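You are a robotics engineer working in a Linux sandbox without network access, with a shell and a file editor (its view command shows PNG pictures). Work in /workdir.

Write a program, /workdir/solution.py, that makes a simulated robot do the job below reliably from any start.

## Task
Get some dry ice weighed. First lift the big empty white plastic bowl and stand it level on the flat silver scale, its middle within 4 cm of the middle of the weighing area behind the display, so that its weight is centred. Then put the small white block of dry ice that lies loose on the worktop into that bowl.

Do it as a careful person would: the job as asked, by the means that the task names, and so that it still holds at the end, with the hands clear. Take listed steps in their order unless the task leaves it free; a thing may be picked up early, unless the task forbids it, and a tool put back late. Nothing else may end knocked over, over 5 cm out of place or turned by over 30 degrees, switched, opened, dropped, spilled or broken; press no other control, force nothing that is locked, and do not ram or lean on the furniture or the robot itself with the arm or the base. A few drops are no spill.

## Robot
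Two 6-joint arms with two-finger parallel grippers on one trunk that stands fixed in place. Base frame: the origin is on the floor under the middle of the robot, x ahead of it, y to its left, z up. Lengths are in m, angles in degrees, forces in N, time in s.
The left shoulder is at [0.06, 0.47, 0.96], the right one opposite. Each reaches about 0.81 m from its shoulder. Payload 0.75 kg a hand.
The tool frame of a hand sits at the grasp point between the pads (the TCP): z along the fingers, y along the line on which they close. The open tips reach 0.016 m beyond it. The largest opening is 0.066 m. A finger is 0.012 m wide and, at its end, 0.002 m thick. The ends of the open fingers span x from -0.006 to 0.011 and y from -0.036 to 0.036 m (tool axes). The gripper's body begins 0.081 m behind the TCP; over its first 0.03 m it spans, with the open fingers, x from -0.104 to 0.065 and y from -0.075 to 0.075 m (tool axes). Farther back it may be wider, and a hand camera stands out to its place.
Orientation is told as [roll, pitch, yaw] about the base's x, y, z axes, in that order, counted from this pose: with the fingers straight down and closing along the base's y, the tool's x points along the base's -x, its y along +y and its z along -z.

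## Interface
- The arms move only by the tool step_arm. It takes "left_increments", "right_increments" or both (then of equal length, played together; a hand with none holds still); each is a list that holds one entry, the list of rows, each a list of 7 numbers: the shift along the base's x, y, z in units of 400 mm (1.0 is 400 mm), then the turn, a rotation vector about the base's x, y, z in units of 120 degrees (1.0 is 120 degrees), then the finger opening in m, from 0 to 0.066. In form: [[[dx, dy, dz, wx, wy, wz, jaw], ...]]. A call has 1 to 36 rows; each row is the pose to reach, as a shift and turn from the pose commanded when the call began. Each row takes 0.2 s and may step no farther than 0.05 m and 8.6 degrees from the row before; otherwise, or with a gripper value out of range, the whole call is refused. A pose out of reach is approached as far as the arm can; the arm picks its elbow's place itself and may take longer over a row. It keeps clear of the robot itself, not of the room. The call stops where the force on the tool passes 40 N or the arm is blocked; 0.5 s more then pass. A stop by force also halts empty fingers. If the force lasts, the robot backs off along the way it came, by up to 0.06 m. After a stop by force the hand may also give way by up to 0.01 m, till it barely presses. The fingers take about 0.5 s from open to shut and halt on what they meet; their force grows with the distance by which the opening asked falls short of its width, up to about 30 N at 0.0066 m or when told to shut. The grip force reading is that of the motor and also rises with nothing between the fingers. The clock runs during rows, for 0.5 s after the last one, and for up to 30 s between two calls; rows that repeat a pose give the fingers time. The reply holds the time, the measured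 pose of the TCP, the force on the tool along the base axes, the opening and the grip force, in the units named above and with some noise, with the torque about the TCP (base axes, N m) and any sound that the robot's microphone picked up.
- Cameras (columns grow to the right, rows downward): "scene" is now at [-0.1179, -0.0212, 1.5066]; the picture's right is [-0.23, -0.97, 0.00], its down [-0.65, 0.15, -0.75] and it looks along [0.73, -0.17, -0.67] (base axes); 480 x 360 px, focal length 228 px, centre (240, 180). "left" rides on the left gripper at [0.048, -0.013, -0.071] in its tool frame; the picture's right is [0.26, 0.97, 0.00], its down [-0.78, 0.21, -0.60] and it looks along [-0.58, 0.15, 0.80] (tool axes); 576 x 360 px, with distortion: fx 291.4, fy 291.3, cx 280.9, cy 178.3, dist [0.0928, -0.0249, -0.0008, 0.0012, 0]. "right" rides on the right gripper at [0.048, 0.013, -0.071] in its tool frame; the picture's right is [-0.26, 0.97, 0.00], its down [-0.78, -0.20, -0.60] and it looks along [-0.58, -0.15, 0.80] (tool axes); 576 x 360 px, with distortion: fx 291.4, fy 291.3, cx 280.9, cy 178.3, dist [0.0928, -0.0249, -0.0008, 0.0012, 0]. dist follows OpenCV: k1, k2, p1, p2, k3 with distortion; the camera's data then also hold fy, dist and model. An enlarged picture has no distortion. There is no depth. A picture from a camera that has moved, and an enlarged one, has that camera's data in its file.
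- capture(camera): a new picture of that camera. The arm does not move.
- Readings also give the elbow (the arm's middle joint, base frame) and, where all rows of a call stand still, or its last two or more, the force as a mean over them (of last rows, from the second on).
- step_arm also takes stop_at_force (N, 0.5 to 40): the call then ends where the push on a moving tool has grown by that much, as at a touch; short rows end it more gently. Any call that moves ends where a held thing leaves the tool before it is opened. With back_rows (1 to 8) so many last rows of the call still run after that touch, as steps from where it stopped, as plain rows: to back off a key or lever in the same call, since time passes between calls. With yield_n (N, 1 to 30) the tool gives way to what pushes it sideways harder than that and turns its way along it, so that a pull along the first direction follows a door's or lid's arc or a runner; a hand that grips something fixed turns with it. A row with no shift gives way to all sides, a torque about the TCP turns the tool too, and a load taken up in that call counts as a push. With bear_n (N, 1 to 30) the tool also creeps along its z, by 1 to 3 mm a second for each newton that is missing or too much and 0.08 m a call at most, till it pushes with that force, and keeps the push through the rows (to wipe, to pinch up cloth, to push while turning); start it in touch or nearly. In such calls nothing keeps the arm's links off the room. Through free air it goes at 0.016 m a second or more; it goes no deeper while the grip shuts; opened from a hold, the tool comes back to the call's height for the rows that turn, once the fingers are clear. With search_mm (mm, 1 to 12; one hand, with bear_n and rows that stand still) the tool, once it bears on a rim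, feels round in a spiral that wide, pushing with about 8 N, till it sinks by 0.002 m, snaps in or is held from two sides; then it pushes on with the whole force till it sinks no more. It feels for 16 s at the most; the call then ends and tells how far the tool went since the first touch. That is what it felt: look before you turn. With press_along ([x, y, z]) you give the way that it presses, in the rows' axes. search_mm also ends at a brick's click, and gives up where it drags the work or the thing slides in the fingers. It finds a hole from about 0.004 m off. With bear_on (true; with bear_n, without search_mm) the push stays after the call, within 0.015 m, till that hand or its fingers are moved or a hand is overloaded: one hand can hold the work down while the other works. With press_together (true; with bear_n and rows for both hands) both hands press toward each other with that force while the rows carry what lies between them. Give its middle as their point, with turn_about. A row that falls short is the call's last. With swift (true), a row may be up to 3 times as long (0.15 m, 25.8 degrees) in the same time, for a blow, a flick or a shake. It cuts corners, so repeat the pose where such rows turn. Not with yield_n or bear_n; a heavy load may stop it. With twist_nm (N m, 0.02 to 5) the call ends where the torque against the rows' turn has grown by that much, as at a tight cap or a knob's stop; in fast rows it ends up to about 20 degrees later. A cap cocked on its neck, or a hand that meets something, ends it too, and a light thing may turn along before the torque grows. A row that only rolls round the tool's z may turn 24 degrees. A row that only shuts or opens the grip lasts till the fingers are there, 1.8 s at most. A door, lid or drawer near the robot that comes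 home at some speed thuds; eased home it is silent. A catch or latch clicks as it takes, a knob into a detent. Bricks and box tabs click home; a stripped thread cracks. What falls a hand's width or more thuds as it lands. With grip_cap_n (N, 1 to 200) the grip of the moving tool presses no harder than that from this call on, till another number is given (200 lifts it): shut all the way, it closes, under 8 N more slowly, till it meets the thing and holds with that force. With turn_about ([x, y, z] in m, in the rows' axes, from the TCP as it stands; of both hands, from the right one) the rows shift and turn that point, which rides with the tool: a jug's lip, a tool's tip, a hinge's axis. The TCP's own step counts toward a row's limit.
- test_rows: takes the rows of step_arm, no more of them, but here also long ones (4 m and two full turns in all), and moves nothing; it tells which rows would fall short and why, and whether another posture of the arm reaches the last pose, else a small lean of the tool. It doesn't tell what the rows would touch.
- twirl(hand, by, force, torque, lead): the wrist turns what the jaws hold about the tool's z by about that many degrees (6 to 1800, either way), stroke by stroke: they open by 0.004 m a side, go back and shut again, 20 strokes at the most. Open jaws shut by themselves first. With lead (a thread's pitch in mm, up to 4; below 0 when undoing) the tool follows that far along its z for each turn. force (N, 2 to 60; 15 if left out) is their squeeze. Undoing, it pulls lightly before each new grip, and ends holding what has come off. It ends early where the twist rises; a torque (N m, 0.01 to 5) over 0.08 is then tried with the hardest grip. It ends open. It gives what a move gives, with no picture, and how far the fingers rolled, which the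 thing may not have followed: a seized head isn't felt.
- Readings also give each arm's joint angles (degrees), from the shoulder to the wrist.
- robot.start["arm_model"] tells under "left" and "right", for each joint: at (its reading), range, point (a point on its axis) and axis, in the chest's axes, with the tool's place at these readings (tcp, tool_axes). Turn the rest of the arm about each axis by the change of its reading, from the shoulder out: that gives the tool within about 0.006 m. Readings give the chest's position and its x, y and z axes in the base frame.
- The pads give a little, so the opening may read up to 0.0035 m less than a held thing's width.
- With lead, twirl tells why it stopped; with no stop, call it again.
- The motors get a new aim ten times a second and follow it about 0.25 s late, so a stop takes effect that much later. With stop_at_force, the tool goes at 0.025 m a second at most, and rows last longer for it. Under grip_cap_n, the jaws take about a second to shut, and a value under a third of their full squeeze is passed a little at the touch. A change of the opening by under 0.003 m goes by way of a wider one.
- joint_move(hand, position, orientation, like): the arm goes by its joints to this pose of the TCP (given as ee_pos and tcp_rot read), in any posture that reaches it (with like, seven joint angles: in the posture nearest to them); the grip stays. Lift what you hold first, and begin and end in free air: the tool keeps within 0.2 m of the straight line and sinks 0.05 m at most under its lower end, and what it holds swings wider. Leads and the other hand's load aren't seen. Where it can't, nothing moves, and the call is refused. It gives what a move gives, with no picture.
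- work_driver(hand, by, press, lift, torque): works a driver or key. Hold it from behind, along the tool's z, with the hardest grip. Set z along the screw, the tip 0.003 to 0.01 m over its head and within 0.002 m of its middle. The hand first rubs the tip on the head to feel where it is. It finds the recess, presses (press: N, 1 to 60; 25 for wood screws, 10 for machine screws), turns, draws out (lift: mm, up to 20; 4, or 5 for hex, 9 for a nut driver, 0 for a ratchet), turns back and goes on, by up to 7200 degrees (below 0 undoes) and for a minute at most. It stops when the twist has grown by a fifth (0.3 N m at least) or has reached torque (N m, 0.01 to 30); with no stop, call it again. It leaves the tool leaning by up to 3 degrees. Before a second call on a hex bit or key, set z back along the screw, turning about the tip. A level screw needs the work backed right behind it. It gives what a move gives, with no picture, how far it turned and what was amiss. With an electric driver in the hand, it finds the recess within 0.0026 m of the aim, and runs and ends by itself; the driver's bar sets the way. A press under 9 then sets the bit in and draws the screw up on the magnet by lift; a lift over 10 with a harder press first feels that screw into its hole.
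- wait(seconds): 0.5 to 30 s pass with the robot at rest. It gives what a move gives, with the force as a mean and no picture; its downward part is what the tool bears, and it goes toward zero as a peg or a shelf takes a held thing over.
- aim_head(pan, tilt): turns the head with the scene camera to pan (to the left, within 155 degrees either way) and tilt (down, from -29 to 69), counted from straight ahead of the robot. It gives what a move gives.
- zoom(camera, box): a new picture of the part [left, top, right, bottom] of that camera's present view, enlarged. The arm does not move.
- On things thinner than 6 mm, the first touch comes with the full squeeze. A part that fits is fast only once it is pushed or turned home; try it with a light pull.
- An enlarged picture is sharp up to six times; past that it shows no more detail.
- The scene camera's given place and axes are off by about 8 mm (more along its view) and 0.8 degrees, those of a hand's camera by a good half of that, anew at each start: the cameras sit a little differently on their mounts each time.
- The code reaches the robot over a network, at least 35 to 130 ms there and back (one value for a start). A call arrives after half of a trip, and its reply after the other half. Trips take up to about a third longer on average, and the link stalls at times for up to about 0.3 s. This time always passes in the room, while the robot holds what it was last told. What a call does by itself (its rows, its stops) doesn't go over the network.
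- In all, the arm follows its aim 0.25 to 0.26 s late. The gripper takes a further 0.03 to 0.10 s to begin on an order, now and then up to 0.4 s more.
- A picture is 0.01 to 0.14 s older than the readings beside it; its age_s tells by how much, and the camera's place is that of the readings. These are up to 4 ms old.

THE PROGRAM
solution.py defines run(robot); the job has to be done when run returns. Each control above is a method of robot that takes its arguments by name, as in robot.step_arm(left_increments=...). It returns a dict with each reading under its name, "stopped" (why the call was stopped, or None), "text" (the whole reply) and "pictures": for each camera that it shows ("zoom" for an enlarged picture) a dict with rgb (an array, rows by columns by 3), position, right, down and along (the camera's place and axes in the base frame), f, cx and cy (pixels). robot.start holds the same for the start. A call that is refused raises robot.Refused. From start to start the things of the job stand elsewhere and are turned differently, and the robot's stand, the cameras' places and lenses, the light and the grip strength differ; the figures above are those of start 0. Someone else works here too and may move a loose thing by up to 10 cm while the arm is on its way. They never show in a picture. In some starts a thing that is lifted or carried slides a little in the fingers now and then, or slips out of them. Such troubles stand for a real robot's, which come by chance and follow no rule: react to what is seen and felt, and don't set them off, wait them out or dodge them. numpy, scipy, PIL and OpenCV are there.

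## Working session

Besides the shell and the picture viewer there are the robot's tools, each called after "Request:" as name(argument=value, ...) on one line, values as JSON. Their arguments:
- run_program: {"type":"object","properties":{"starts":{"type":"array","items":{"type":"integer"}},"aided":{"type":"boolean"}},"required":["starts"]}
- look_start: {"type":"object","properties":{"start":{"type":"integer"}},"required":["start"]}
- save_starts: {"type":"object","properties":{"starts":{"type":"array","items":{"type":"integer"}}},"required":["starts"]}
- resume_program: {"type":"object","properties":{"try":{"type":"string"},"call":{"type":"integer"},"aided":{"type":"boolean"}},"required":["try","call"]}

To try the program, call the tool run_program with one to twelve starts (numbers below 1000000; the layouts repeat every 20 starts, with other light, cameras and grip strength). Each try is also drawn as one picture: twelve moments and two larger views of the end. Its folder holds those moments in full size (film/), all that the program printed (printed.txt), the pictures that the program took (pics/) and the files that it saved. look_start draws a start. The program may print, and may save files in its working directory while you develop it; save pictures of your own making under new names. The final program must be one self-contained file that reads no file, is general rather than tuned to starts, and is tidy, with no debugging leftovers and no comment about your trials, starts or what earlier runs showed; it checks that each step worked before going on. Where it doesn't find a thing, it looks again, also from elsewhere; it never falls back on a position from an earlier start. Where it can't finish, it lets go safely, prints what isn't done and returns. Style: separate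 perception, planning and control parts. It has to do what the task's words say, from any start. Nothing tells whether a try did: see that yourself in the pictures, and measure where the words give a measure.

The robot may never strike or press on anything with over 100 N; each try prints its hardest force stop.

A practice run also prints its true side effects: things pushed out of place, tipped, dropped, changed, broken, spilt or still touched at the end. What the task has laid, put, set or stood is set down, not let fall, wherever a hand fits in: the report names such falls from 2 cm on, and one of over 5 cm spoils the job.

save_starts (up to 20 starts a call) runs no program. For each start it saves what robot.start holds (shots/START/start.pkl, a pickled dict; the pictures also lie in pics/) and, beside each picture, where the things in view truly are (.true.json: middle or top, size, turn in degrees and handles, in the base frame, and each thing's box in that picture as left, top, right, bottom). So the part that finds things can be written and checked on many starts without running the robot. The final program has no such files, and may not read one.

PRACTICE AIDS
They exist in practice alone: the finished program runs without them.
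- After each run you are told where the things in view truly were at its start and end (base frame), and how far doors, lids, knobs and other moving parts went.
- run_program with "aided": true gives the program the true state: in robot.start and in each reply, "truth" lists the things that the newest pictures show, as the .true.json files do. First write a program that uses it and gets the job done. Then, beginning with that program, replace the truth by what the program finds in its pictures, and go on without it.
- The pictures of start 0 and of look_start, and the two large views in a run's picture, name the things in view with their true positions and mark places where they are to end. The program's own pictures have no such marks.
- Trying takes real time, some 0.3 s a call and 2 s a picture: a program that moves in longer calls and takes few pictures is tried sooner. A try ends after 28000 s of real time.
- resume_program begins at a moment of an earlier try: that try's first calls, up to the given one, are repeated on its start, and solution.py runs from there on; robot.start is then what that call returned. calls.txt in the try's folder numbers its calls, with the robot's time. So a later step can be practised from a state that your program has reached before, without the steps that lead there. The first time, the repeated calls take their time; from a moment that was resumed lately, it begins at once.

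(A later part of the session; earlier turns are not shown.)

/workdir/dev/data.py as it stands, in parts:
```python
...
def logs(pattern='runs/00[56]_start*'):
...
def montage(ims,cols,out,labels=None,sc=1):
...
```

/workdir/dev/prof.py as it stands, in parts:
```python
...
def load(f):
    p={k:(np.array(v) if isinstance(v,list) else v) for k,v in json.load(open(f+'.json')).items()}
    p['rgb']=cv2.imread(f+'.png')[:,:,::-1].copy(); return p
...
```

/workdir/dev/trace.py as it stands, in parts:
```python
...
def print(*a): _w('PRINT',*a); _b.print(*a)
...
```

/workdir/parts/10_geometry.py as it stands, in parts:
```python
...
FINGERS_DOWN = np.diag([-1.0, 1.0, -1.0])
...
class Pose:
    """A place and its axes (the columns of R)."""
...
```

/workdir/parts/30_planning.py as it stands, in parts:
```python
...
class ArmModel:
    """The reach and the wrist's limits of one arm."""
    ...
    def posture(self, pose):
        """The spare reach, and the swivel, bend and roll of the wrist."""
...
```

```bash
cd /workdir; grep -n "" runs/009_start21/trace.txt | sed -n 55,135p | cut -c1-210
```

```text
55:30 pic 12 zoom held_bowl
56:   match_bowl S(P([350, 13, 949] yaw 15 tilt 1.8) seen 0.76 sup 0.72)
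57:   held_bowl P([356, 12, 941] yaw 15 tilt 1.8)
58:31  r 32.1 [0.3249, 0.0025, 0.9763] [-21.4, 3.2, 105.6] F [-9.0, -20.7, -7.1] w 0.0117 20.2   
59:32 pic 13 zoom held_bowl
60:   match_bowl S(P([375, 39, 938] yaw 15 tilt 2.9) seen 0.79 sup 0.66)
61:   held_bowl P([379, 39, 933] yaw 15 tilt 2.9)
62:33 set_down r 33.0 [0.3246, 0.0029, 0.9663] [-22.2, 2.8, 104.8] F [10.0, 19.7, 5.1] w 0.0117 20.0   
63:34 set_down r 33.7 [0.3187, 0.0002, 0.9664] [-22.4, 2.9, 105.6] F [9.2, 21.5, 2.7] w 0.0117 20.3   
64:35 set_down r 34.5 [0.3172, 0.0008, 0.967] [-22.1, 2.5, 105.6] F [6.7, 17.0, -0.6] w 0.0117 19.8   
65:36 set_down r 35.2 [0.3174, 0.0013, 0.9697] [-22.3, 2.2, 105.6] F [-0.9, -2.9, -10.5] w 0.0117 20.4   
66:37 set_down r 36.3 [0.3168, 0.0025, 0.9703] [-22.3, 1.8, 105.6] F [0.7, 2.9, -0.4] w 0.0117 20.0   stopped in row 2 (right hand): the force on the tool changed by as much as was asked; the  ('stopped in row 
67:38 set_down r 37.7 [0.3169, 0.0015, 0.9659] [-22.3, 2.0, 105.8] F [-4.9, -11.9, -4.4] w 0.0116 20.0   stopped in row 4 (right hand): the force on the tool changed by as much as was asked; the  ('stopped in r
68:39 release r 39.4 [0.3166, 0.0014, 0.9658] [-22.2, 2.0, 105.7] F [0.5, 3.7, 1.0] w 0.0515 0.0   
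69:40 back_off r 41.6 [0.2876, -0.001, 1.0395] [-21.5, 3.6, 105.4] F [0.5, -1.6, -8.2] w 0.0515 0.0   
70:41 travel r 46.4 [0.2162, -0.4363, 1.1818] [-1.3, -0.2, -0.5] F [7.9, 4.4, 9.5] w 0.0661 0.1   
71:43 pic 14 scene 
72:44 pic 15 zoom _find_bowl
73:   match_bowl S(P([372, 43, 929] yaw 0 tilt 1.5) seen 1.00 sup 0.95)
74:   _find_bowl (, P([372, 43, 929] yaw 0 tilt 1.5))
75:45 pic 16 zoom _find_scale
76:   _find_scale P([385, 20, 900] yaw 91 tilt 0.0)
77:   match_ice S(P([416, 37, 932] yaw 57 tilt 0.0) seen 1.00 sup 0.21)
78:46 pic 17 zoom _find_loose_ice
79:   match_ice S(P([521, 232, 905] yaw 69 tilt 0.0) seen 1.00 sup 1.00)
80:   _find_loose_ice P([527, 234, 900] yaw 69 tilt 0.0)
81:   plan_ice_pick IcePlan(left q3 p-35 r0 cl 26)
82:   plan_ice_release (P([392, 32, 1039] yaw 139 tilt 169.5), P([392, 32, 947] yaw 139 tilt 169.5))
83:47 travel l 53.7 [0.4575, 0.2606, 0.9905] [-0.8, -35.3, -20.9] F [2.8, -0.4, 6.4] w 0.0661 0.1   
84:48 pic 18 left ice_from_hand
85:   match_ice S(P([549, 214, 901] yaw 67 tilt 0.0) seen 1.00 sup 1.00)
86:   ice_from_hand P([549, 214, 901] yaw 67 tilt 0.0)
87:49  l 55.6 [0.5182, 0.2269, 0.9498] [-0.3, -33.9, -23.2] F [-15.5, 8.0, -0.4] w 0.0661 0.1   
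88:50 pic 19 left ice_from_hand
89:   match_ice S(P([549, 215, 899] yaw 65 tilt 0.0) seen 0.98 sup 1.00)
90:   ice_from_hand P([549, 215, 899] yaw 65 tilt 0.0)
91:51  l 57.5 [0.5461, 0.2154, 0.9207] [0.2, -35.0, -25.0] F [-15.3, 7.6, 0.7] w 0.0661 0.0   
92:52 grasp l 59.4 [0.5488, 0.2157, 0.9209] [0.3, -35.1, -24.9] F [-15.6, 7.4, -0.2] w 0.0347 20.0   
93:53  l 65.0 [0.4188, 0.0236, 1.0476] [-0.5, -11.0, -40.1] F [-6.3, 8.1, -1.9] w 0.0347 20.0    ('left hand out of reach, approached as far as the arm can', 'row 24 (row 24: the arm is stretched; short by 0.01
94:PRINT Looking again, since the left arm stopped: out of reach.
95:54 let_go l 68.8 [0.5497, 0.2128, 1.0321] [0.2, -33.2, -25.0] F [19.4, -11.0, 4.4] w 0.0347 19.9   
96:55 set_down l 70.6 [0.545, 0.2172, 0.9569] [0.2, -37.6, -25.1] F [2.0, -2.2, 5.7] w 0.0347 20.5   
97:56 set_down l 71.7 [0.5455, 0.2179, 0.9269] [0.3, -34.7, -24.9] F [-15.7, 7.6, -1.8] w 0.0347 19.9   
98:57 set_down l 72.4 [0.5502, 0.2155, 0.9326] [0.4, -35.0, -25.0] F [-16.7, 8.7, -2.3] w 0.0347 20.2   
99:58 set_down l 73.7 [0.5512, 0.2153, 0.9283] [0.5, -34.8, -25.1] F [-5.1, 1.9, -2.4] w 0.0347 20.0   stopped in row 4 (left hand): the force on the tool changed by as much as was asked; the c ('stopped in row
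100:59 set_down l 75.8 [0.5515, 0.2145, 0.9207] [0.2, -35.5, -25.1] F [-4.0, 0.6, -2.1] w 0.0347 20.3   stopped in row 8 (left hand): the force on the tool changed by as much as was asked; the c ('stopped in ro
101:60 release l 78.0 [0.5517, 0.2149, 0.9208] [0.5, -35.4, -25.3] F [-0.5, -0.1, -0.7] w 0.0595 0.1   
102:61 back_off l 79.8 [0.5233, 0.2291, 0.9738] [0.4, -34.0, -24.7] F [16.1, -9.3, -1.1] w 0.0595 0.0   
103:62 travel l 84.5 [0.2147, 0.439, 1.1806] [0.4, -0.1, 0.2] F [8.4, -4.0, 10.5] w 0.0595 0.1   
104:64 pic 20 scene 
105:65 pic 21 zoom _find_bowl
106:   match_bowl S(P([372, 43, 929] yaw 0 tilt 1.3) seen 1.00 sup 0.95)
107:   _find_bowl (, P([372, 43, 929] yaw 0 tilt 1.3))
108:66 pic 22 zoom _find_scale
109:   _find_scale P([385, 20, 900] yaw 91 tilt 0.0)
110:   match_ice S(P([416, 50, 931] yaw 121 tilt 0.0) seen 1.00 sup 0.22)
111:67 pic 23 zoom _find_loose_ice
112:   match_ice S(P([525, 231, 906] yaw 68 tilt 0.0) seen 1.00 sup 1.00)
113:   _find_loose_ice P([531, 234, 900] yaw 68 tilt 0.0)
114:   plan_ice_pick IcePlan(left q3 p-35 r0 cl 26)
115:   plan_ice_release (P([392, 32, 1039] yaw 138 tilt 169.5), P([392, 32, 947] yaw 138 tilt 169.5))
116:68 travel l 92.1 [0.4682, 0.2592, 0.9951] [-0.2, -35.5, -21.8] F [1.4, -2.3, 6.8] w 0.0595 0.1   
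117:69 pic 24 left ice_from_hand
118:   match_ice S(P([554, 214, 901] yaw 66 tilt 0.0) seen 1.00 sup 1.00)
119:   ice_from_hand P([554, 214, 901] yaw 66 tilt 0.0)
120:70  l 94.0 [0.5225, 0.2286, 0.9515] [0.2, -33.9, -24.1] F [-15.0, 6.4, -2.2] w 0.0653 0.0   
121:71 pic 25 left ice_from_hand
122:   match_ice S(P([554, 215, 899] yaw 64 tilt 0.0) seen 1.00 sup 1.00)
123:   ice_from_hand P([554, 215, 899] yaw 64 tilt 0.0)
124:72  l 95.9 [0.5486, 0.2155, 0.9208] [-0.2, -35.0, -25.8] F [-16.1, 6.5, 0.6] w 0.0658 0.2   
125:73  l 96.7 [0.5522, 0.2155, 0.9209] [-0.2, -35.2, -25.8] F [-19.7, 8.1, 2.7] w 0.0658 0.0   
126:74 grasp l 98.1 [0.5544, 0.2176, 0.9207] [0.3, -35.3, -26.0] F [-12.6, 7.8, 2.4] w 0.0348 19.9   
127:75  l 103.9 [0.4259, 0.0295, 1.0538] [0.5, -12.1, -40.0] F [-7.3, 11.2, -4.3] w 0.0348 20.3    ('left hand out of reach, approached as far as the arm can', 'row 25 (row 25: the arm is stretched; short by 0.
128:PRINT Looking again, since the left arm stopped: out of reach.
129:76 let_go l 107.7 [0.5548, 0.2149, 1.0386] [0.3, -33.3, -26.6] F [20.5, -11.1, 4.7] w 0.0348 20.3   
130:77 set_down l 109.5 [0.5491, 0.2202, 0.9534] [0.2, -37.9, -25.8] F [2.1, -2.5, 6.2] w 0.0348 19.7   
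131:78 set_down l 110.4 [0.5515, 0.22, 0.9272] [0.6, -34.9, -26.0] F [-16.2, 9.8, -2.2] w 0.0348 19.4   
132:79 set_down l 111.2 [0.5545, 0.2169, 0.9323] [0.1, -35.1, -25.7] F [-16.4, 8.4, -2.7] w 0.0348 20.0   
133:80 set_down l 112.8 [0.5567, 0.2158, 0.9223] [0.2, -35.0, -25.9] F [-3.7, 1.2, -1.5] w 0.0348 20.3   stopped in row 5 (left hand): the force on the tool changed by as much as was asked; the c ('stopped in r
134:81 release l 114.6 [0.5571, 0.2164, 0.9221] [0.5, -35.0, -26.0] F [3.5, -0.5, 0.9] w 0.0597 0.1   
135:82 back_off l 116.3 [0.5319, 0.2297, 0.9756] [0.6, -34.0, -25.9] F [18.1, -8.4, -0.7] w 0.0597 0.1   
```

```bash
cd /workdir; grep -n "" runs/009_start30/trace.txt | sed -n 1,175p | cut -c1-190 | grep -v match_ice
```

```text
1:1 travel l 3.8 [0.2116, 0.4421, 1.1781] [-1.2, -0.4, -0.3] F [7.5, -2.9, 9.1] w 0.066 0.1   
2:2 travel r 6.7 [0.212, -0.4413, 1.1745] [0.6, -0.1, -0.2] F [8.2, 3.5, 9.2] w 0.0661 0.1   
3:4 pic 0 scene 
4:5 pic 1 zoom _find_bowl
5:   match_bowl S(P([498, -229, 906] yaw 0 tilt 1.1) seen 1.00 sup 1.00)
6:   _find_bowl (, P([498, -229, 906] yaw 0 tilt 1.1))
7:6 pic 2 zoom _find_scale
8:   _find_scale P([450, 12, 900] yaw 90 tilt 0.0)
10:7 pic 3 zoom _find_loose_ice
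12:   _find_loose_ice P([588, 103, 900] yaw 97 tilt 0.0)
13:   plan_ice_pick IcePlan(left q2 p-35 r8 cl 18)
14:   plan_ice_pick IcePlan(left q2 p-49 r0 cl 12)
15:   is_ice_in_the_way True
16:   plan_ice_pick IcePlan(left q2 p-35 r8 cl 18)
17:   plan_ice_parking (P([567, 226, 959] yaw 97 tilt 144.2), P([567, 226, 924] yaw 97 tilt 144.2))
18:8 travel l 14.7 [0.5651, 0.1769, 0.9678] [3.8, -34.1, -81.7] F [20.9, -7.8, 1.2] w 0.066 0.1   
19:9 pic 4 left ice_from_hand
21:   ice_from_hand P([632, 0, 896] yaw 16 tilt 0.0)
22:PRINT Looking again, since the dry ice isn't where it was.
23:10 travel l 20.1 [0.2126, 0.4407, 1.1778] [-1.3, -0.2, -0.4] F [7.5, -2.5, 9.0] w 0.066 0.0   
24:12 pic 5 scene 
25:13 pic 6 zoom _find_bowl
26:   match_bowl S(P([498, -229, 906] yaw 0 tilt 1.1) seen 1.00 sup 1.00)
27:   _find_bowl (, P([498, -229, 906] yaw 0 tilt 1.1))
28:14 pic 7 zoom _find_scale
29:   _find_scale P([449, 12, 900] yaw 90 tilt 0.0)
31:15 pic 8 zoom _find_loose_ice
33:   _find_loose_ice P([588, 103, 900] yaw 97 tilt 0.0)
34:   plan_ice_pick IcePlan(left q2 p-35 r8 cl 18)
35:   plan_ice_pick IcePlan(left q2 p-49 r0 cl 12)
36:   is_ice_in_the_way True
37:   plan_ice_pick IcePlan(left q2 p-35 r8 cl 18)
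38:   plan_ice_parking (P([567, 226, 959] yaw 97 tilt 144.2), P([567, 226, 924] yaw 97 tilt 144.2))
39:16 travel l 27.8 [0.565, 0.1775, 0.9684] [4.1, -34.2, -81.6] F [20.6, -7.8, 1.8] w 0.066 0.0   
40:17 pic 9 left ice_from_hand
42:   ice_from_hand P([632, 1, 896] yaw 13 tilt 0.0)
43:PRINT Looking again, since the dry ice isn't where it was.
44:18 travel l 33.2 [0.2123, 0.4405, 1.1773] [-1.0, -0.1, -0.5] F [7.4, -4.2, 8.0] w 0.066 0.0   
45:20 pic 10 scene 
46:21 pic 11 zoom _find_bowl
47:   match_bowl S(P([498, -229, 906] yaw 0 tilt 1.1) seen 1.00 sup 1.00)
48:   _find_bowl (, P([498, -229, 906] yaw 0 tilt 1.1))
49:22 pic 12 zoom _find_scale
50:   _find_scale P([449, 12, 900] yaw 90 tilt 0.0)
52:23 pic 13 zoom _find_loose_ice
54:   _find_loose_ice P([588, 103, 900] yaw 97 tilt 0.0)
55:   plan_ice_pick IcePlan(left q2 p-35 r8 cl 18)
56:   plan_ice_pick IcePlan(left q2 p-49 r0 cl 12)
57:   is_ice_in_the_way True
58:   plan_ice_pick IcePlan(left q2 p-35 r8 cl 18)
59:   plan_ice_parking (P([567, 226, 959] yaw 97 tilt 144.2), P([567, 226, 924] yaw 97 tilt 144.2))
60:24 travel l 41.0 [0.5659, 0.1773, 0.9676] [3.9, -34.0, -82.0] F [21.8, -9.1, 1.0] w 0.066 0.0   
61:25 pic 14 left ice_from_hand
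63:   ice_from_hand P([597, 99, 924] yaw 98 tilt 0.0)
64:26  l 42.8 [0.5842, 0.1274, 1.0003] [10.1, -35.8, -83.5] F [-22.4, 11.2, -4.8] w 0.0518 0.0   
65:27 pic 15 left ice_from_hand
67:   ice_from_hand P([595, 103, 923] yaw 97 tilt 0.0)
68:28  l 45.2 [0.5931, 0.1051, 0.948] [7.8, -34.8, -82.8] F [-15.1, 7.9, -0.6] w 0.0518 0.0   
69:29 grasp l 46.6 [0.5935, 0.1046, 0.9483] [7.9, -35.0, -82.8] F [-8.1, 5.2, 1.8] w 0.0203 22.9   
70:30  l 49.7 [0.5733, 0.2279, 0.9761] [3.9, -34.3, -81.8] F [19.1, -5.5, -0.1] w 0.0203 22.9   
71:31 set_down l 50.5 [0.5729, 0.2293, 0.9591] [7.8, -34.6, -83.6] F [22.2, -5.1, -0.5] w 0.0203 22.9   
72:32 set_down l 52.8 [0.5732, 0.226, 0.9463] [9.5, -36.0, -84.2] F [3.9, -0.5, 0.1] w 0.0203 23.0   stopped in row 9 (left hand): the force on the tool changed by as much as was asked; the 
73:33 release l 54.1 [0.5727, 0.2259, 0.9449] [9.4, -35.9, -84.1] F [12.1, -2.2, 1.9] w 0.0341 0.1   
74:34  l 55.5 [0.5725, 0.2251, 0.9899] [6.6, -34.3, -82.7] F [-2.3, 1.0, -7.8] w 0.0341 0.0   
75:35 travel l 60.7 [0.2134, 0.4358, 1.182] [1.1, 0.0, -1.1] F [8.4, -1.3, 7.8] w 0.0341 0.1   
76:37 pic 16 scene 
77:38 pic 17 zoom _find_bowl
78:   match_bowl S(P([498, -229, 906] yaw 0 tilt 1.1) seen 1.00 sup 1.00)
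79:   _find_bowl (, P([498, -229, 906] yaw 0 tilt 1.1))
80:39 pic 18 zoom _find_scale
81:   _find_scale P([450, 12, 900] yaw 90 tilt 0.0)
83:40 pic 19 zoom _find_loose_ice
85:   _find_loose_ice P([571, 223, 900] yaw 101 tilt 0.0)
86:   plan_ice_pick IcePlan(left q2 p-21 r0 cl 29)
87:   plan_ice_pick IcePlan(left q2 p-21 r0 cl 29)
88:   is_ice_in_the_way False
89:   plan_bowl BowlPlan(right ['P([505, -232, 939] yaw 15 tilt 0.0)', 'P([441, 35, 939] yaw 15 tilt 0.0)'] n7)
90:41 travel r 68.1 [0.3825, -0.2656, 1.0213] [-28.0, -0.3, 104.8] F [1.5, 0.5, 7.1] w 0.0661 0.0   
91:42 pic 20 right bowl_from_hand
92:   match_bowl S(P([503, -230, 899] yaw 15 tilt 0.7) seen 0.57 sup 1.00)
93:   bowl_from_hand P([503, -230, 899] yaw 15 tilt 0.7)
94:43  r 69.3 [0.4019, -0.256, 0.9795] [-28.3, 0.6, 105.2] F [2.0, 2.8, 7.3] w 0.0522 0.1   
95:44 pic 21 right bowl_from_hand
96:   match_bowl S(P([505, -228, 900] yaw 15 tilt 0.4) seen 0.45 sup 0.98)
97:   bowl_from_hand P([505, -228, 900] yaw 15 tilt 0.4)
98:45  r 71.2 [0.4237, -0.2498, 0.9391] [-28.7, 0.3, 105.1] F [-0.3, -0.2, 5.6] w 0.0522 0.0   
99:46 grasp r 72.7 [0.4251, -0.2507, 0.9387] [-28.9, 0.4, 104.9] F [1.0, -0.7, 4.9] w 0.0098 23.0   
100:47  r 73.9 [0.4229, -0.2526, 0.9589] [-26.6, 1.3, 104.9] F [-1.2, -1.0, -10.2] w 0.0098 23.2   
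101:48  r 74.8 [0.4257, -0.2499, 0.9773] [-28.7, 0.2, 104.6] F [-0.7, -0.7, -11.1] w 0.0098 23.7   
102:49 pic 22 zoom held_bowl
103:   match_bowl S(P([494, -225, 951] yaw 14 tilt 3.8) seen 0.72 sup 0.98)
104:   held_bowl P([500, -228, 945] yaw 14 tilt 3.8)
105:50  r 76.1 [0.3949, -0.2218, 0.9806] [-25.6, 0.6, 105.6] F [-3.2, -4.1, -10.1] w 0.0097 23.4   
106:51 pic 23 zoom held_bowl
107:   match_bowl S(P([462, -196, 949] yaw 16 tilt 1.1) seen 0.73 sup 0.95)
108:   held_bowl P([466, -198, 945] yaw 16 tilt 1.1)
109:52  r 77.4 [0.356, -0.1872, 0.9802] [-25.0, 0.1, 104.7] F [-2.5, -4.7, -6.3] w 0.0097 23.4   
110:53 pic 24 zoom held_bowl
111:   match_bowl S(P([424, -162, 947] yaw 15 tilt 0.4) seen 0.69 sup 0.97)
112:   held_bowl P([428, -164, 943] yaw 15 tilt 0.4)
113:54  r 78.9 [0.3531, -0.1296, 0.9811] [-25.5, -0.1, 104.8] F [-7.7, -13.4, -5.5] w 0.0098 23.0   
114:55 pic 25 zoom held_bowl
115:   match_bowl S(P([422, -106, 948] yaw 15 tilt 0.8) seen 0.67 sup 0.91)
116:   held_bowl P([425, -107, 945] yaw 15 tilt 0.8)
117:56  r 80.4 [0.3548, -0.0682, 0.975] [-24.9, 0.5, 105.3] F [-7.6, -16.3, -5.5] w 0.0098 22.9   
118:57 pic 26 zoom held_bowl
119:   match_bowl S(P([402, -44, 956] yaw 14 tilt 3.0) seen 0.68 sup 0.80)
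120:   held_bowl P([415, -46, 941] yaw 14 tilt 3.0)
121:58  r 81.7 [0.3747, -0.0261, 0.9745] [-22.9, 2.8, 106.0] F [-10.2, -20.0, -6.0] w 0.0098 23.0   
122:59 pic 27 zoom held_bowl
123:   match_bowl S(P([447, -2, 933] yaw 15 tilt 2.8) seen 0.71 sup 0.66)
124:   held_bowl P([445, -2, 935] yaw 15 tilt 2.8)
125:60  r 82.8 [0.3697, 0.0095, 0.9749] [-24.1, 1.0, 106.5] F [-10.4, -22.6, -6.7] w 0.0098 22.7   
126:61 pic 28 zoom held_bowl
127:   match_bowl S(P([446, 36, 933] yaw 15 tilt 1.7) seen 0.74 sup 0.67)
128:   held_bowl P([442, 36, 938] yaw 15 tilt 1.7)
129:62 set_down r 83.8 [0.3703, 0.0109, 0.9698] [-23.4, -0.7, 106.2] F [4.6, 10.0, 5.7] w 0.0098 22.2   
130:63 set_down r 85.2 [0.3695, 0.009, 0.96] [-23.2, -0.8, 106.7] F [-8.1, -15.6, -6.3] w 0.0096 22.9   stopped in row 5 (right hand): the force on the tool changed by as much as was asked; 
131:64 release r 87.4 [0.3697, 0.0092, 0.9597] [-23.2, -0.9, 106.7] F [6.9, 12.4, 5.3] w 0.0525 0.2   
132:65 back_off r 89.6 [0.3431, 0.0004, 1.0332] [-22.0, 0.6, 106.4] F [-0.4, -3.0, -9.8] w 0.0525 0.1   
133:66 travel r 94.3 [0.2166, -0.4382, 1.1828] [-1.0, -0.5, -0.1] F [8.1, 2.7, 9.4] w 0.0662 0.0   
134:68 pic 29 scene 
135:69 pic 30 zoom _find_bowl
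136:   match_bowl S(P([441, 35, 927] yaw -0 tilt 0.6) seen 1.00 sup 0.92)
137:   _find_bowl (, P([441, 35, 927] yaw -0 tilt 0.6))
138:70 pic 31 zoom _find_scale
139:   _find_scale P([450, 12, 900] yaw 90 tilt 0.0)
141:71 pic 32 zoom _find_loose_ice
143:   _find_loose_ice P([571, 223, 900] yaw 101 tilt 0.0)
144:   plan_ice_pick IcePlan(left q2 p-14 r0 cl 30)
145:   plan_ice_release (P([444, 40, 1041] yaw -19 tilt 163.6), P([444, 40, 949] yaw -19 tilt 169.5))
146:72 travel l 102.5 [0.5638, 0.264, 1.0115] [1.0, -14.1, -80.1] F [5.5, -1.1, 6.1] w 0.066 0.0   
147:73 pic 33 left ice_from_hand
149:   ice_from_hand P([572, 209, 914] yaw 95 tilt 0.0)
150:74  l 104.1 [0.5705, 0.2229, 0.9738] [-0.4, -13.5, -84.9] F [-25.5, 10.3, -7.1] w 0.0518 0.0   
151:75 pic 34 left ice_from_hand
153:   ice_from_hand P([573, 215, 915] yaw 96 tilt 0.0)
154:76  l 105.9 [0.5722, 0.2154, 0.9269] [-0.6, -13.7, -84.4] F [13.9, -5.2, 2.7] w 0.0518 0.0   
155:77  l 106.9 [0.5726, 0.2149, 0.9341] [-0.4, -13.8, -84.6] F [-13.4, 4.8, -4.6] w 0.0518 0.1   
156:78 grasp l 108.2 [0.5735, 0.2147, 0.9342] [-0.1, -14.0, -84.6] F [24.3, -8.6, 6.7] w 0.0201 23.0   
157:79  l 113.4 [0.4876, 0.0981, 1.0233] [8.2, -1.4, -159.3] F [9.8, -7.4, 0.1] w 0.02 22.3   stopped in row 22 (left hand): the force on the tool passed its limit at 40 N (the reading ('sto
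158:PRINT Looking again, since the left arm stopped: stopped in row 22 (left hand): the force on the tool passed its limit at 40 N (the readings are from after the stop); the commanded pose 
159:80 let_go l 116.3 [0.5685, 0.2117, 1.0386] [3.2, -12.8, -87.8] F [-11.9, 5.1, -3.4] w 0.02 23.2    ('left hand out of reach, approached as far as the arm can', 'row 12 (row 12: the arm i
160:PRINT Looking again, since the left arm stopped: out of reach.
161:81 let_go l 117.1 [0.5675, 0.2128, 1.0373] [2.6, -12.9, -87.2] F [-20.4, 8.0, -7.8] w 0.02 23.3    ('left hand out of reach, approached as far as the arm can', 'row 1 (row 1: the arm is 
162:PRINT Looking again, since the left arm stopped: out of reach.
163:82 let_go l 118.3 [0.5584, 0.2173, 0.9927] [-4.6, -9.1, -86.0] F [7.2, -3.5, -1.7] w 0.02 22.1   stopped in row 1 (left hand): the force on the tool passed its limit at 40 N (the reading
164:PRINT Looking again, since the left arm stopped: stopped in row 1 (left hand): the force on the tool passed its limit at 40 N (the readings are from after the stop); the commanded pose i
165:83 let_go l 119.1 [0.5715, 0.2146, 0.9829] [-1.8, -13.2, -83.9] F [29.8, -12.2, 6.3] w 0.02 23.1    ('stops so far', '2, the hardest at 40 N')
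166:84 set_down l 120.2 [0.573, 0.2137, 0.9505] [0.6, -14.7, -84.6] F [28.7, -11.9, 3.0] w 0.02 23.1    ('stops so far', '2, the hardest at 40 N')
167:85 set_down l 121.0 [0.575, 0.2138, 0.9564] [1.3, -14.8, -84.8] F [18.5, -7.7, 3.3] w 0.02 22.6    ('stops so far', '2, the hardest at 40 N')
168:86 set_down l 121.7 [0.5711, 0.2159, 0.9525] [0.4, -14.1, -85.1] F [-0.7, -1.4, 2.1] w 0.02 23.0    ('stops so far', '2, the hardest at 40 N')
169:87 set_down l 122.5 [0.5718, 0.2163, 0.9488] [-0.1, -13.8, -84.6] F [-26.3, 10.1, -6.6] w 0.02 22.7    ('stops so far', '2, the hardest at 40 N')
170:88 set_down l 123.5 [0.5716, 0.2164, 0.9492] [-0.3, -13.7, -84.7] F [-19.9, 7.4, -6.1] w 0.02 23.2   stopped in row 3 (left hand): the force on the tool changed by as much as was asked; 
171:89 set_down l 125.7 [0.5729, 0.2154, 0.9348] [-0.4, -13.8, -84.3] F [-17.4, 7.3, -4.6] w 0.02 22.8   stopped in row 8 (left hand): the force on the tool changed by as much as was asked; 
172:90 release l 127.1 [0.5721, 0.2156, 0.9378] [-0.5, -13.8, -84.4] F [-22.7, 7.7, -4.5] w 0.045 0.0    ('stops so far', '2, the hardest at 40 N')
173:91 back_off l 128.8 [0.5731, 0.2292, 0.9922] [0.5, -14.7, -84.9] F [-4.5, 1.2, -7.4] w 0.045 0.2    ('stops so far', '2, the hardest at 40 N')
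174:92 travel l 133.8 [0.2159, 0.4394, 1.1818] [1.1, 0.0, -0.9] F [8.2, -3.5, 9.0] w 0.045 0.1    ('stops so far', '2, the hardest at 40 N')
175:94 pic 35 scene 
```

View /workdir/runs/009_start30/film.png

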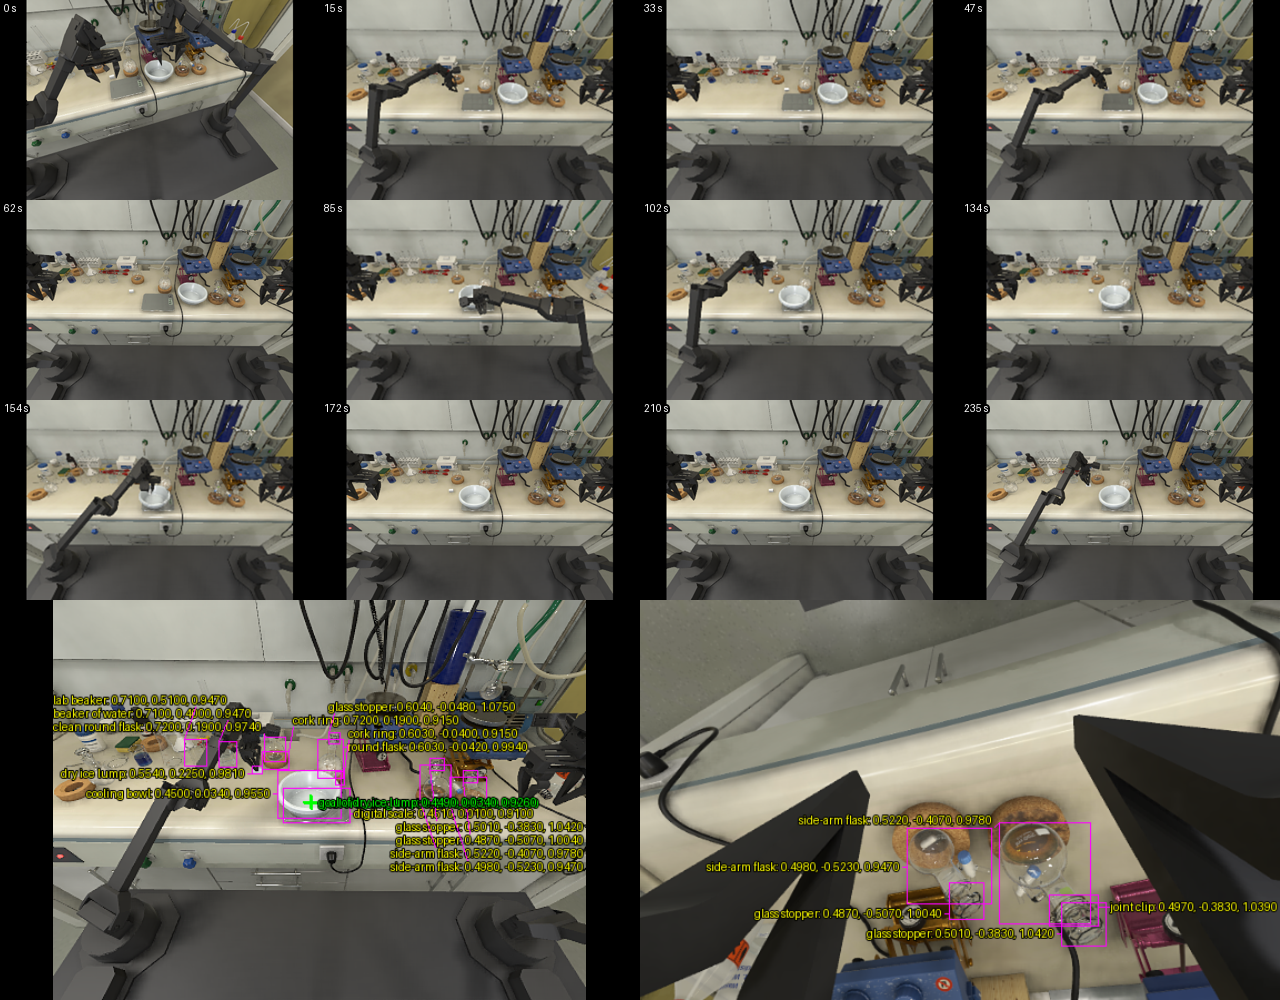

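```bash
cd /workdir; cat dev/p.py dev/data.py; grep -n "" runs/009_start26/trace.txt | sed -n 70,115p | cut -c1-170; grep -n -B12 "PRINT Look" runs/009_start25/trace.txt runs/009_start27/trace.txt | cut -c15-170
```

```text
import sys; sys.path.insert(0,'dev')
from data import *
import glob, json, time
exec(open('parts/10_geometry.py').read()); exec(open('parts/20_perception.py').read())
np.set_printoptions(precision=1,suppress=True,linewidth=200)
def truth(T):
    o={}
    if 'cooling bowl' in T: c=T['cooling bowl']['centre']; o['bowl']=standing(c[0],c[1],c[2]-.035)
    if 'dry ice lump' in T: c=T['dry ice lump']['centre']; o['ice']=standing(c[0],c[1],c[2]-.011,T['dry ice lump']['yaw'])
    if 'digital scale pan' in T: c=T['digital scale pan']['top']; o['scale']=standing(c[0],c[1]-.018,yaw=90)
    return o
def draw(pic,view,items):
    rgb=pic['rgb'].copy()
    if pic.get('dist') is not None:
        K=np.array([[view.focal[0],0,view.centre[0]],[0,view.focal[1],view.centre[1]],[0,0,1]]); rgb=cv2.undistort(rgb,K,np.array(pic['dist']))
    for shape,pose,col in items:
        P,n=Matcher(view,shape).outline(pose)
        for u in view.project(P):
            if abs(u).max()<2000: cv2.circle(rgb,(int(u[0]*8+.5),int(u[1]*8+.5)),8,col,-1,cv2.LINE_AA,3)
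    return rgb
def shots():
    for k in range(20):
        s=pickle.load(open(f'shots/{k}/start.pkl','rb'))
        t=json.load(open(glob.glob(f'shots/{k}/pics/*scene.true.json')[0]))
        t=t if isinstance(t,list) else t.get('things',t)
        yield k,s,{x['name']:x for x in t}
def tcp(e,h=None):
    h=h or e['cam']; r=e['read']
    return Pose(np.array(r[h+'_ee_pos']),Rotation.from_euler('xyz',r[h+'_tcp_rot'],degrees=True).as_matrix()@FINGERS_DOWN)
import pickle, glob, cv2, numpy as np, os
def logs(pattern='runs/00[56]_start*'):
    for d in sorted(glob.glob(pattern)):
        if not os.path.exists(d+'/log.pkl'): continue
        L=pickle.load(open(d+'/log.pkl','rb'))
        if not L: continue
        for e in L:
            e['pic']['rgb']=cv2.imdecode(e['pic']['rgb'],1); e['run']=d.split('/')[-1]
            e['T']={t['name']:t for t in e['truth'] or []}
        yield d.split('/')[-1],L
def montage(ims,cols,out,labels=None,sc=1):
    ims=[cv2.resize(i,None,fx=sc,fy=sc,interpolation=cv2.INTER_AREA) if sc!=1 else i for i in ims]
    ims=[np.dstack([i]*3) if i.ndim==2 else i for i in ims]
    H=max(i.shape[0] for i in ims);W=max(i.shape[1] for i in ims); rows=(len(ims)+cols-1)//cols
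    M=np.zeros((rows*H,cols*W,3),np.uint8)
    for k,i in enumerate(ims):
        r,c=divmod(k,cols); M[r*H:r*H+i.shape[0],c*W:c*W+i.shape[1]]=i[:,:,::-1]
        if labels: cv2.putText(M,str(labels[k]),(c*W+3,r*H+13),0,0.45,(0,0,255),1)
    cv2.imwrite(out,M,[1,88])
70:39 pic 15 zoom held_bowl
71:   match_bowl S(P([475, 0, 937] yaw 15 tilt 3.7) seen 0.73 sup 0.69)
72:   held_bowl P([480, -1, 932] yaw 15 tilt 3.7)
73:40  r 38.7 [0.3652, -0.0447, 0.9544] [-21.5, 4.4, 104.8] F [11.7, 17.1, 3.3] w 0.0086 32.8   
74:41  r 39.6 [0.3571, -0.0442, 0.9554] [-21.3, 4.2, 105.0] F [9.8, 16.7, -2.8] w 0.0086 32.6   
75:42 pic 16 zoom held_bowl
76:   match_bowl S(P([448, -1, 933] yaw 14 tilt 6.1) seen 0.75 sup 0.68)
77:   held_bowl P([440, 0, 942] yaw 14 tilt 6.1)
78:43  r 40.9 [0.3788, -0.0494, 0.9788] [-16.4, 2.9, 106.6] F [-12.2, -18.2, -5.8] w 0.0086 32.8   
79:44  r 41.8 [0.3816, -0.0484, 0.9632] [-15.2, 3.9, 106.4] F [-10.5, -13.8, -3.1] w 0.0086 33.0   
80:45 pic 17 zoom held_bowl
81:   match_bowl S(P([475, -6, 937] yaw 14 tilt 7.7) seen 0.50 sup 0.89)
82:   held_bowl P([485, -6, 928] yaw 14 tilt 7.7)
83:46 set_down r 43.1 [0.3678, -0.0463, 0.9539] [-21.6, 3.9, 106.6] F [11.8, 15.4, 6.9] w 0.0086 32.6   
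84:47 set_down r 43.9 [0.3584, -0.0457, 0.9541] [-21.8, 3.9, 106.7] F [11.2, 16.3, 7.7] w 0.0086 32.5   
85:48 set_down r 45.3 [0.3571, -0.0465, 0.9542] [-22.0, 3.8, 106.7] F [-4.6, -7.9, -3.0] w 0.0086 33.1   stopped in row 4 (right hand): the force on the tool changed by a
86:49 set_down r 46.8 [0.3597, -0.0443, 0.9539] [-23.0, 3.3, 106.9] F [0.0, -0.6, -1.3] w 0.0086 33.2   stopped in row 4 (right hand): the force on the tool changed by as
87:50 release r 48.2 [0.3565, -0.0466, 0.9526] [-21.9, 3.7, 106.8] F [-7.2, -11.4, -4.7] w 0.0524 0.0   
88:51 back_off r 50.6 [0.3246, -0.0511, 1.0277] [-20.2, 5.3, 106.5] F [0.3, -0.1, -8.4] w 0.0524 0.0   
89:52 travel r 55.4 [0.214, -0.4393, 1.1813] [-0.3, 0.0, -0.6] F [8.7, 2.6, 9.5] w 0.0662 0.0   
90:54 pic 18 scene 
91:55 pic 19 zoom _find_bowl
92:   match_bowl S(P([448, 3, 932] yaw 0 tilt 1.2) seen 1.00 sup 0.85)
93:   _find_bowl (, P([448, 3, 932] yaw 0 tilt 1.2))
94:56 pic 20 zoom _find_scale
95:   _find_scale P([483, -20, 900] yaw 91 tilt 0.0)
96:   match_ice S(P([465, 16, 935] yaw 79 tilt 0.0) seen 1.00 sup 0.21)
97:57 pic 21 zoom _find_loose_ice
98:   match_ice S(P([519, 240, 905] yaw 16 tilt 0.0) seen 1.00 sup 1.00)
99:   _find_loose_ice P([525, 242, 900] yaw 16 tilt 0.0)
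100:   plan_ice_pick IcePlan(left q2 p0 r0 cl 31)
101:   plan_ice_release (P([450, 16, 1037] yaw -22 tilt 157.0), P([450, 16, 945] yaw -23 tilt 166.0))
102:58 travel l 65.8 [0.546, 0.2502, 1.0067] [-0.2, -0.7, -163.6] F [-9.6, 4.4, -1.8] w 0.0659 0.1   
103:59 pic 22 left ice_from_hand
104:   match_ice S(P([494, 208, 902] yaw 17 tilt 0.0) seen 0.95 sup 0.98)
105:   ice_from_hand P([494, 208, 902] yaw 17 tilt 0.0)
106:PRINT Looking again, since the dry ice isn't where it was.
107:60 travel l 73.3 [0.2138, 0.4386, 1.1704] [0.2, 0.3, -0.7] F [7.7, -3.1, 7.9] w 0.0659 0.1   
108:62 pic 23 scene 
109:63 pic 24 zoom _find_bowl
110:   match_bowl S(P([448, 3, 932] yaw 0 tilt 1.2) seen 1.00 sup 0.85)
111:   _find_bowl (, P([448, 3, 932] yaw 0 tilt 1.2))
112:64 pic 25 zoom _find_scale
113:   _find_scale P([474, -21, 900] yaw 91 tilt 0.0)
114:   match_ice S(P([465, 16, 935] yaw 78 tilt 0.0) seen 1.00 sup 0.21)
115:65 pic 26 zoom _find_loose_ice
25/trace.txt-52-29  r 31.6 [0.3545, -0.1325, 0.9771] [-25.0, 4.7, 105.1] F [-8.3, -13.8, -5.0] w 0.0113 32.4   
25/trace.txt-53-30 pic 11 zoom held_bowl
25/trace.txt-54-   match_bowl S(P([425, -99, 947] yaw 15 tilt 0.5) seen 0.80 sup 0.75)
25/trace.txt-55-   held_bowl P([433, -101, 940] yaw 15 tilt 0.5)
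25/trace.txt-56-31  r 33.4 [0.3553, -0.0756, 0.9759] [-25.1, 5.2, 105.1] F [-7.1, -16.8, -5.5] w 0.0113 33.3   
25/trace.txt-57-32 pic 12 zoom held_bowl
25/trace.txt-58-   match_bowl S(P([422, -42, 947] yaw 14 tilt 2.1) seen 0.78 sup 0.65)
25/trace.txt-59-   held_bowl P([426, -43, 942] yaw 14 tilt 2.1)
25/trace.txt-60-33  r 35.0 [0.3669, -0.0216, 0.9738] [-23.5, 5.2, 106.5] F [-10.8, -20.8, -7.4] w 0.0113 33.2   
25/trace.txt-61-34 pic 13 zoom held_bowl
25/trace.txt-62-   match_bowl S(P([436, 13, 942] yaw 15 tilt 2.4) seen 0.80 sup 0.60)
25/trace.txt-63-   held_bowl None
25/trace.txt:64:PRINT Looking again, since the bowl isn't seen in the hand.

27/trace.txt-44-25 pic 9 zoom held_bowl
27/trace.txt-45-   match_bowl S(P([451, -225, 942] yaw 1 tilt 1.0) seen 0.66 sup 0.94)
27/trace.txt-46-   held_bowl P([454, -226, 939] yaw 1 tilt 1.0)
27/trace.txt-47-26  r 30.2 [0.3467, -0.1527, 0.9935] [-24.0, -0.6, 90.8] F [-7.8, -14.5, -4.6] w 0.0117 22.8   
27/trace.txt-48-27  r 31.0 [0.3483, -0.1474, 0.9877] [-23.4, -0.3, 90.7] F [-7.8, -15.4, -6.5] w 0.0117 22.6   
27/trace.txt-49-28 pic 10 zoom held_bowl
27/trace.txt-50-   match_bowl S(P([453, -166, 945] yaw -0 tilt 0.9) seen 0.66 sup 0.79)
27/trace.txt-51-   held_bowl P([459, -168, 939] yaw -0 tilt 0.9)
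27/trace.txt-52-29  r 32.7 [0.3432, -0.0868, 0.9849] [-23.7, -0.5, 90.9] F [-8.1, -16.4, -6.2] w 0.0117 22.4   
27/trace.txt-53-30 pic 11 zoom held_bowl
27/trace.txt-54-   match_bowl S(P([456, -101, 933] yaw -0 tilt 9.3) seen 0.79 sup 0.55)
27/trace.txt-55-   held_bowl None
27/trace.txt:56:PRINT Looking again, since the bowl isn't seen in the hand.
```

```bash
cd /workdir; cat > dev/t13.py <<'E'
import sys,re,glob,pickle; sys.path.insert(0,'dev')
from p import *
st=pickle.load(open('shots/0/start.pkl','rb'))
arms={'l':ArmModel(st,'left'),'r':ArmModel(st,'right')}
rows=[]
for f in glob.glob('runs/00[89]_*/trace.txt'):
    for l in open(f):
        m=re.match(r'\d+ (\w*) ([lr]) [\d.]+ (\[.*?\]) (\[.*?\]) F (\[.*?\])',l)
        if not m or m[1] in('set_down','release','grasp'): continue
        P=Pose(np.array(eval(m[3])),Rotation.from_euler('xyz',eval(m[4]),degrees=True).as_matrix()@FINGERS_DOWN)
        rows.append((arms[m[2]].posture(P)[0],np.linalg.norm(eval(m[5])),'passed its limit' in l,'out of reach' in l))
r=np.array(rows)
for a,b in zip([-.02,0,.005,.01,.015,.02,.025,.03,.04,.05,.07,.1],[0,.005,.01,.015,.02,.025,.03,.04,.05,.07,.1,1]):
    s=r[(r[:,0]>=a)&(r[:,0]<b)]
    if len(s): print(a,b,len(s),'F med %.0f max %.0f'%(np.median(s[:,1]),s[:,1].max()),'stops',s[:,2].sum(),'oor',s[:,3].sum())
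print(arms['l'].upper,arms['l'].fore)
E
python dev/t13.py; grep -h "out of reach" runs/009_start21/trace.txt | head -3 | cut -c100-600;  grep -h "out of reach" runs/009_start30/trace.txt | head -3 | cut -c100-600
```

```text
t hand out of reach, approached as far as the arm can', 'row 24 (row 24: the arm is stretched; short by 0.011 m and 1.0 degrees)')

ft hand out of reach, approached as far as the arm can', 'row 25 (row 25: the arm is stretched; short by 0.005 m and 1.0 degrees)')
('left hand out of reach, approached as far as the arm can', 'row 12 (row 12: the arm is stretched; short by 0.005 m and 3.0 degrees)') ('stops so far', '1, the hardest at 40 N')

('left hand out of reach, approached as far as the arm can', 'row 1 (row 1: the arm is stretched; short by 0.006 m and 4.0 degrees)') ('stops so far', '1, the hardest at 40 N')Traceback (most recent call last):
  File "/workdir/dev/t13.py", line 4, in <module>
    arms={'l':ArmModel(st,'left'),'r':ArmModel(st,'right')}
              ^^^^^^^^
NameError: name 'ArmModel' is not defined
```

```bash
cd /workdir; sed -i "s#exec(open('parts/20_perception.py').read())#exec(open('parts/20_perception.py').read()); exec(open('parts/30_planning.py').read())#" dev/p.py; python dev/t13.py
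cat > dev/v.py <<'E'
# v.py out cols scale run:idx ...   pictures of a log
import sys; sys.path.insert(0,'dev')
from p import *
ims=[];lab=[]
for a in sys.argv[4:]:
    r,ii=a.split(':'); L=next(logs('runs/'+r))[1]
    for i in ii.split(','): ims.append(L[int(i)]['pic']['rgb']); lab.append(f'{r}:{i} {L[int(i)]["tag"]}')
montage(ims,int(sys.argv[2]),sys.argv[1],lab,float(sys.argv[3]))
E
python dev/v.py /tmp/a.jpg 3 0.9 009_start30:4,14 009_start26:2,15,17,20 009_start25:12,13 009_start27:11; sed -n 1,12p runs/009_start26/trace.txt | cut -c1-150
```

```text
0 0.005 28 F med 13 max 26 stops 7.0 oor 23.0
0.005 0.01 1 F med 33 max 33 stops 0.0 oor 0.0
0.01 0.015 8 F med 32 max 37 stops 0.0 oor 0.0
0.015 0.02 11 F med 20 max 31 stops 0.0 oor 0.0
0.02 0.025 7 F med 28 max 36 stops 0.0 oor 0.0
0.025 0.03 1 F med 26 max 26 stops 0.0 oor 0.0
0.03 0.04 23 F med 17 max 32 stops 0.0 oor 0.0
0.04 0.05 9 F med 10 max 29 stops 0.0 oor 0.0
0.05 0.07 24 F med 22 max 31 stops 0.0 oor 0.0
0.07 0.1 49 F med 22 max 27 stops 0.0 oor 0.0
0.1 1 330 F med 13 max 28 stops 0.0 oor 0.0
0.3058239035785136 0.300005699945851
1 travel l 1.8 [0.2144, 0.4406, 1.1718] [0.2, 0.0, 0.0] F [7.8, 0.6, 7.5] w 0.0659 0.0   
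2 travel r 4.8 [0.2116, -0.4398, 1.1749] [0.5, 0.1, 0.0] F [8.2, 3.2, 8.4] w 0.0658 0.0   
4 pic 0 scene 
5 pic 1 zoom _find_bowl
   match_bowl S(P([518, -260, 910] yaw -0 tilt 2.0) seen 1.00 sup 1.00)
   _find_bowl (, P([518, -260, 910] yaw -0 tilt 2.0))
6 pic 2 zoom _find_scale
   _find_scale P([474, -20, 900] yaw 90 tilt 0.0)
   match_ice S(P([537, -292, 913] yaw 124 tilt 0.0) seen 1.00 sup 0.20)
7 pic 3 zoom _find_loose_ice
   match_ice S(P([519, 240, 905] yaw 16 tilt 0.0) seen 1.00 sup 1.00)
   _find_loose_ice P([525, 242, 900] yaw 16 tilt 0.0)
```

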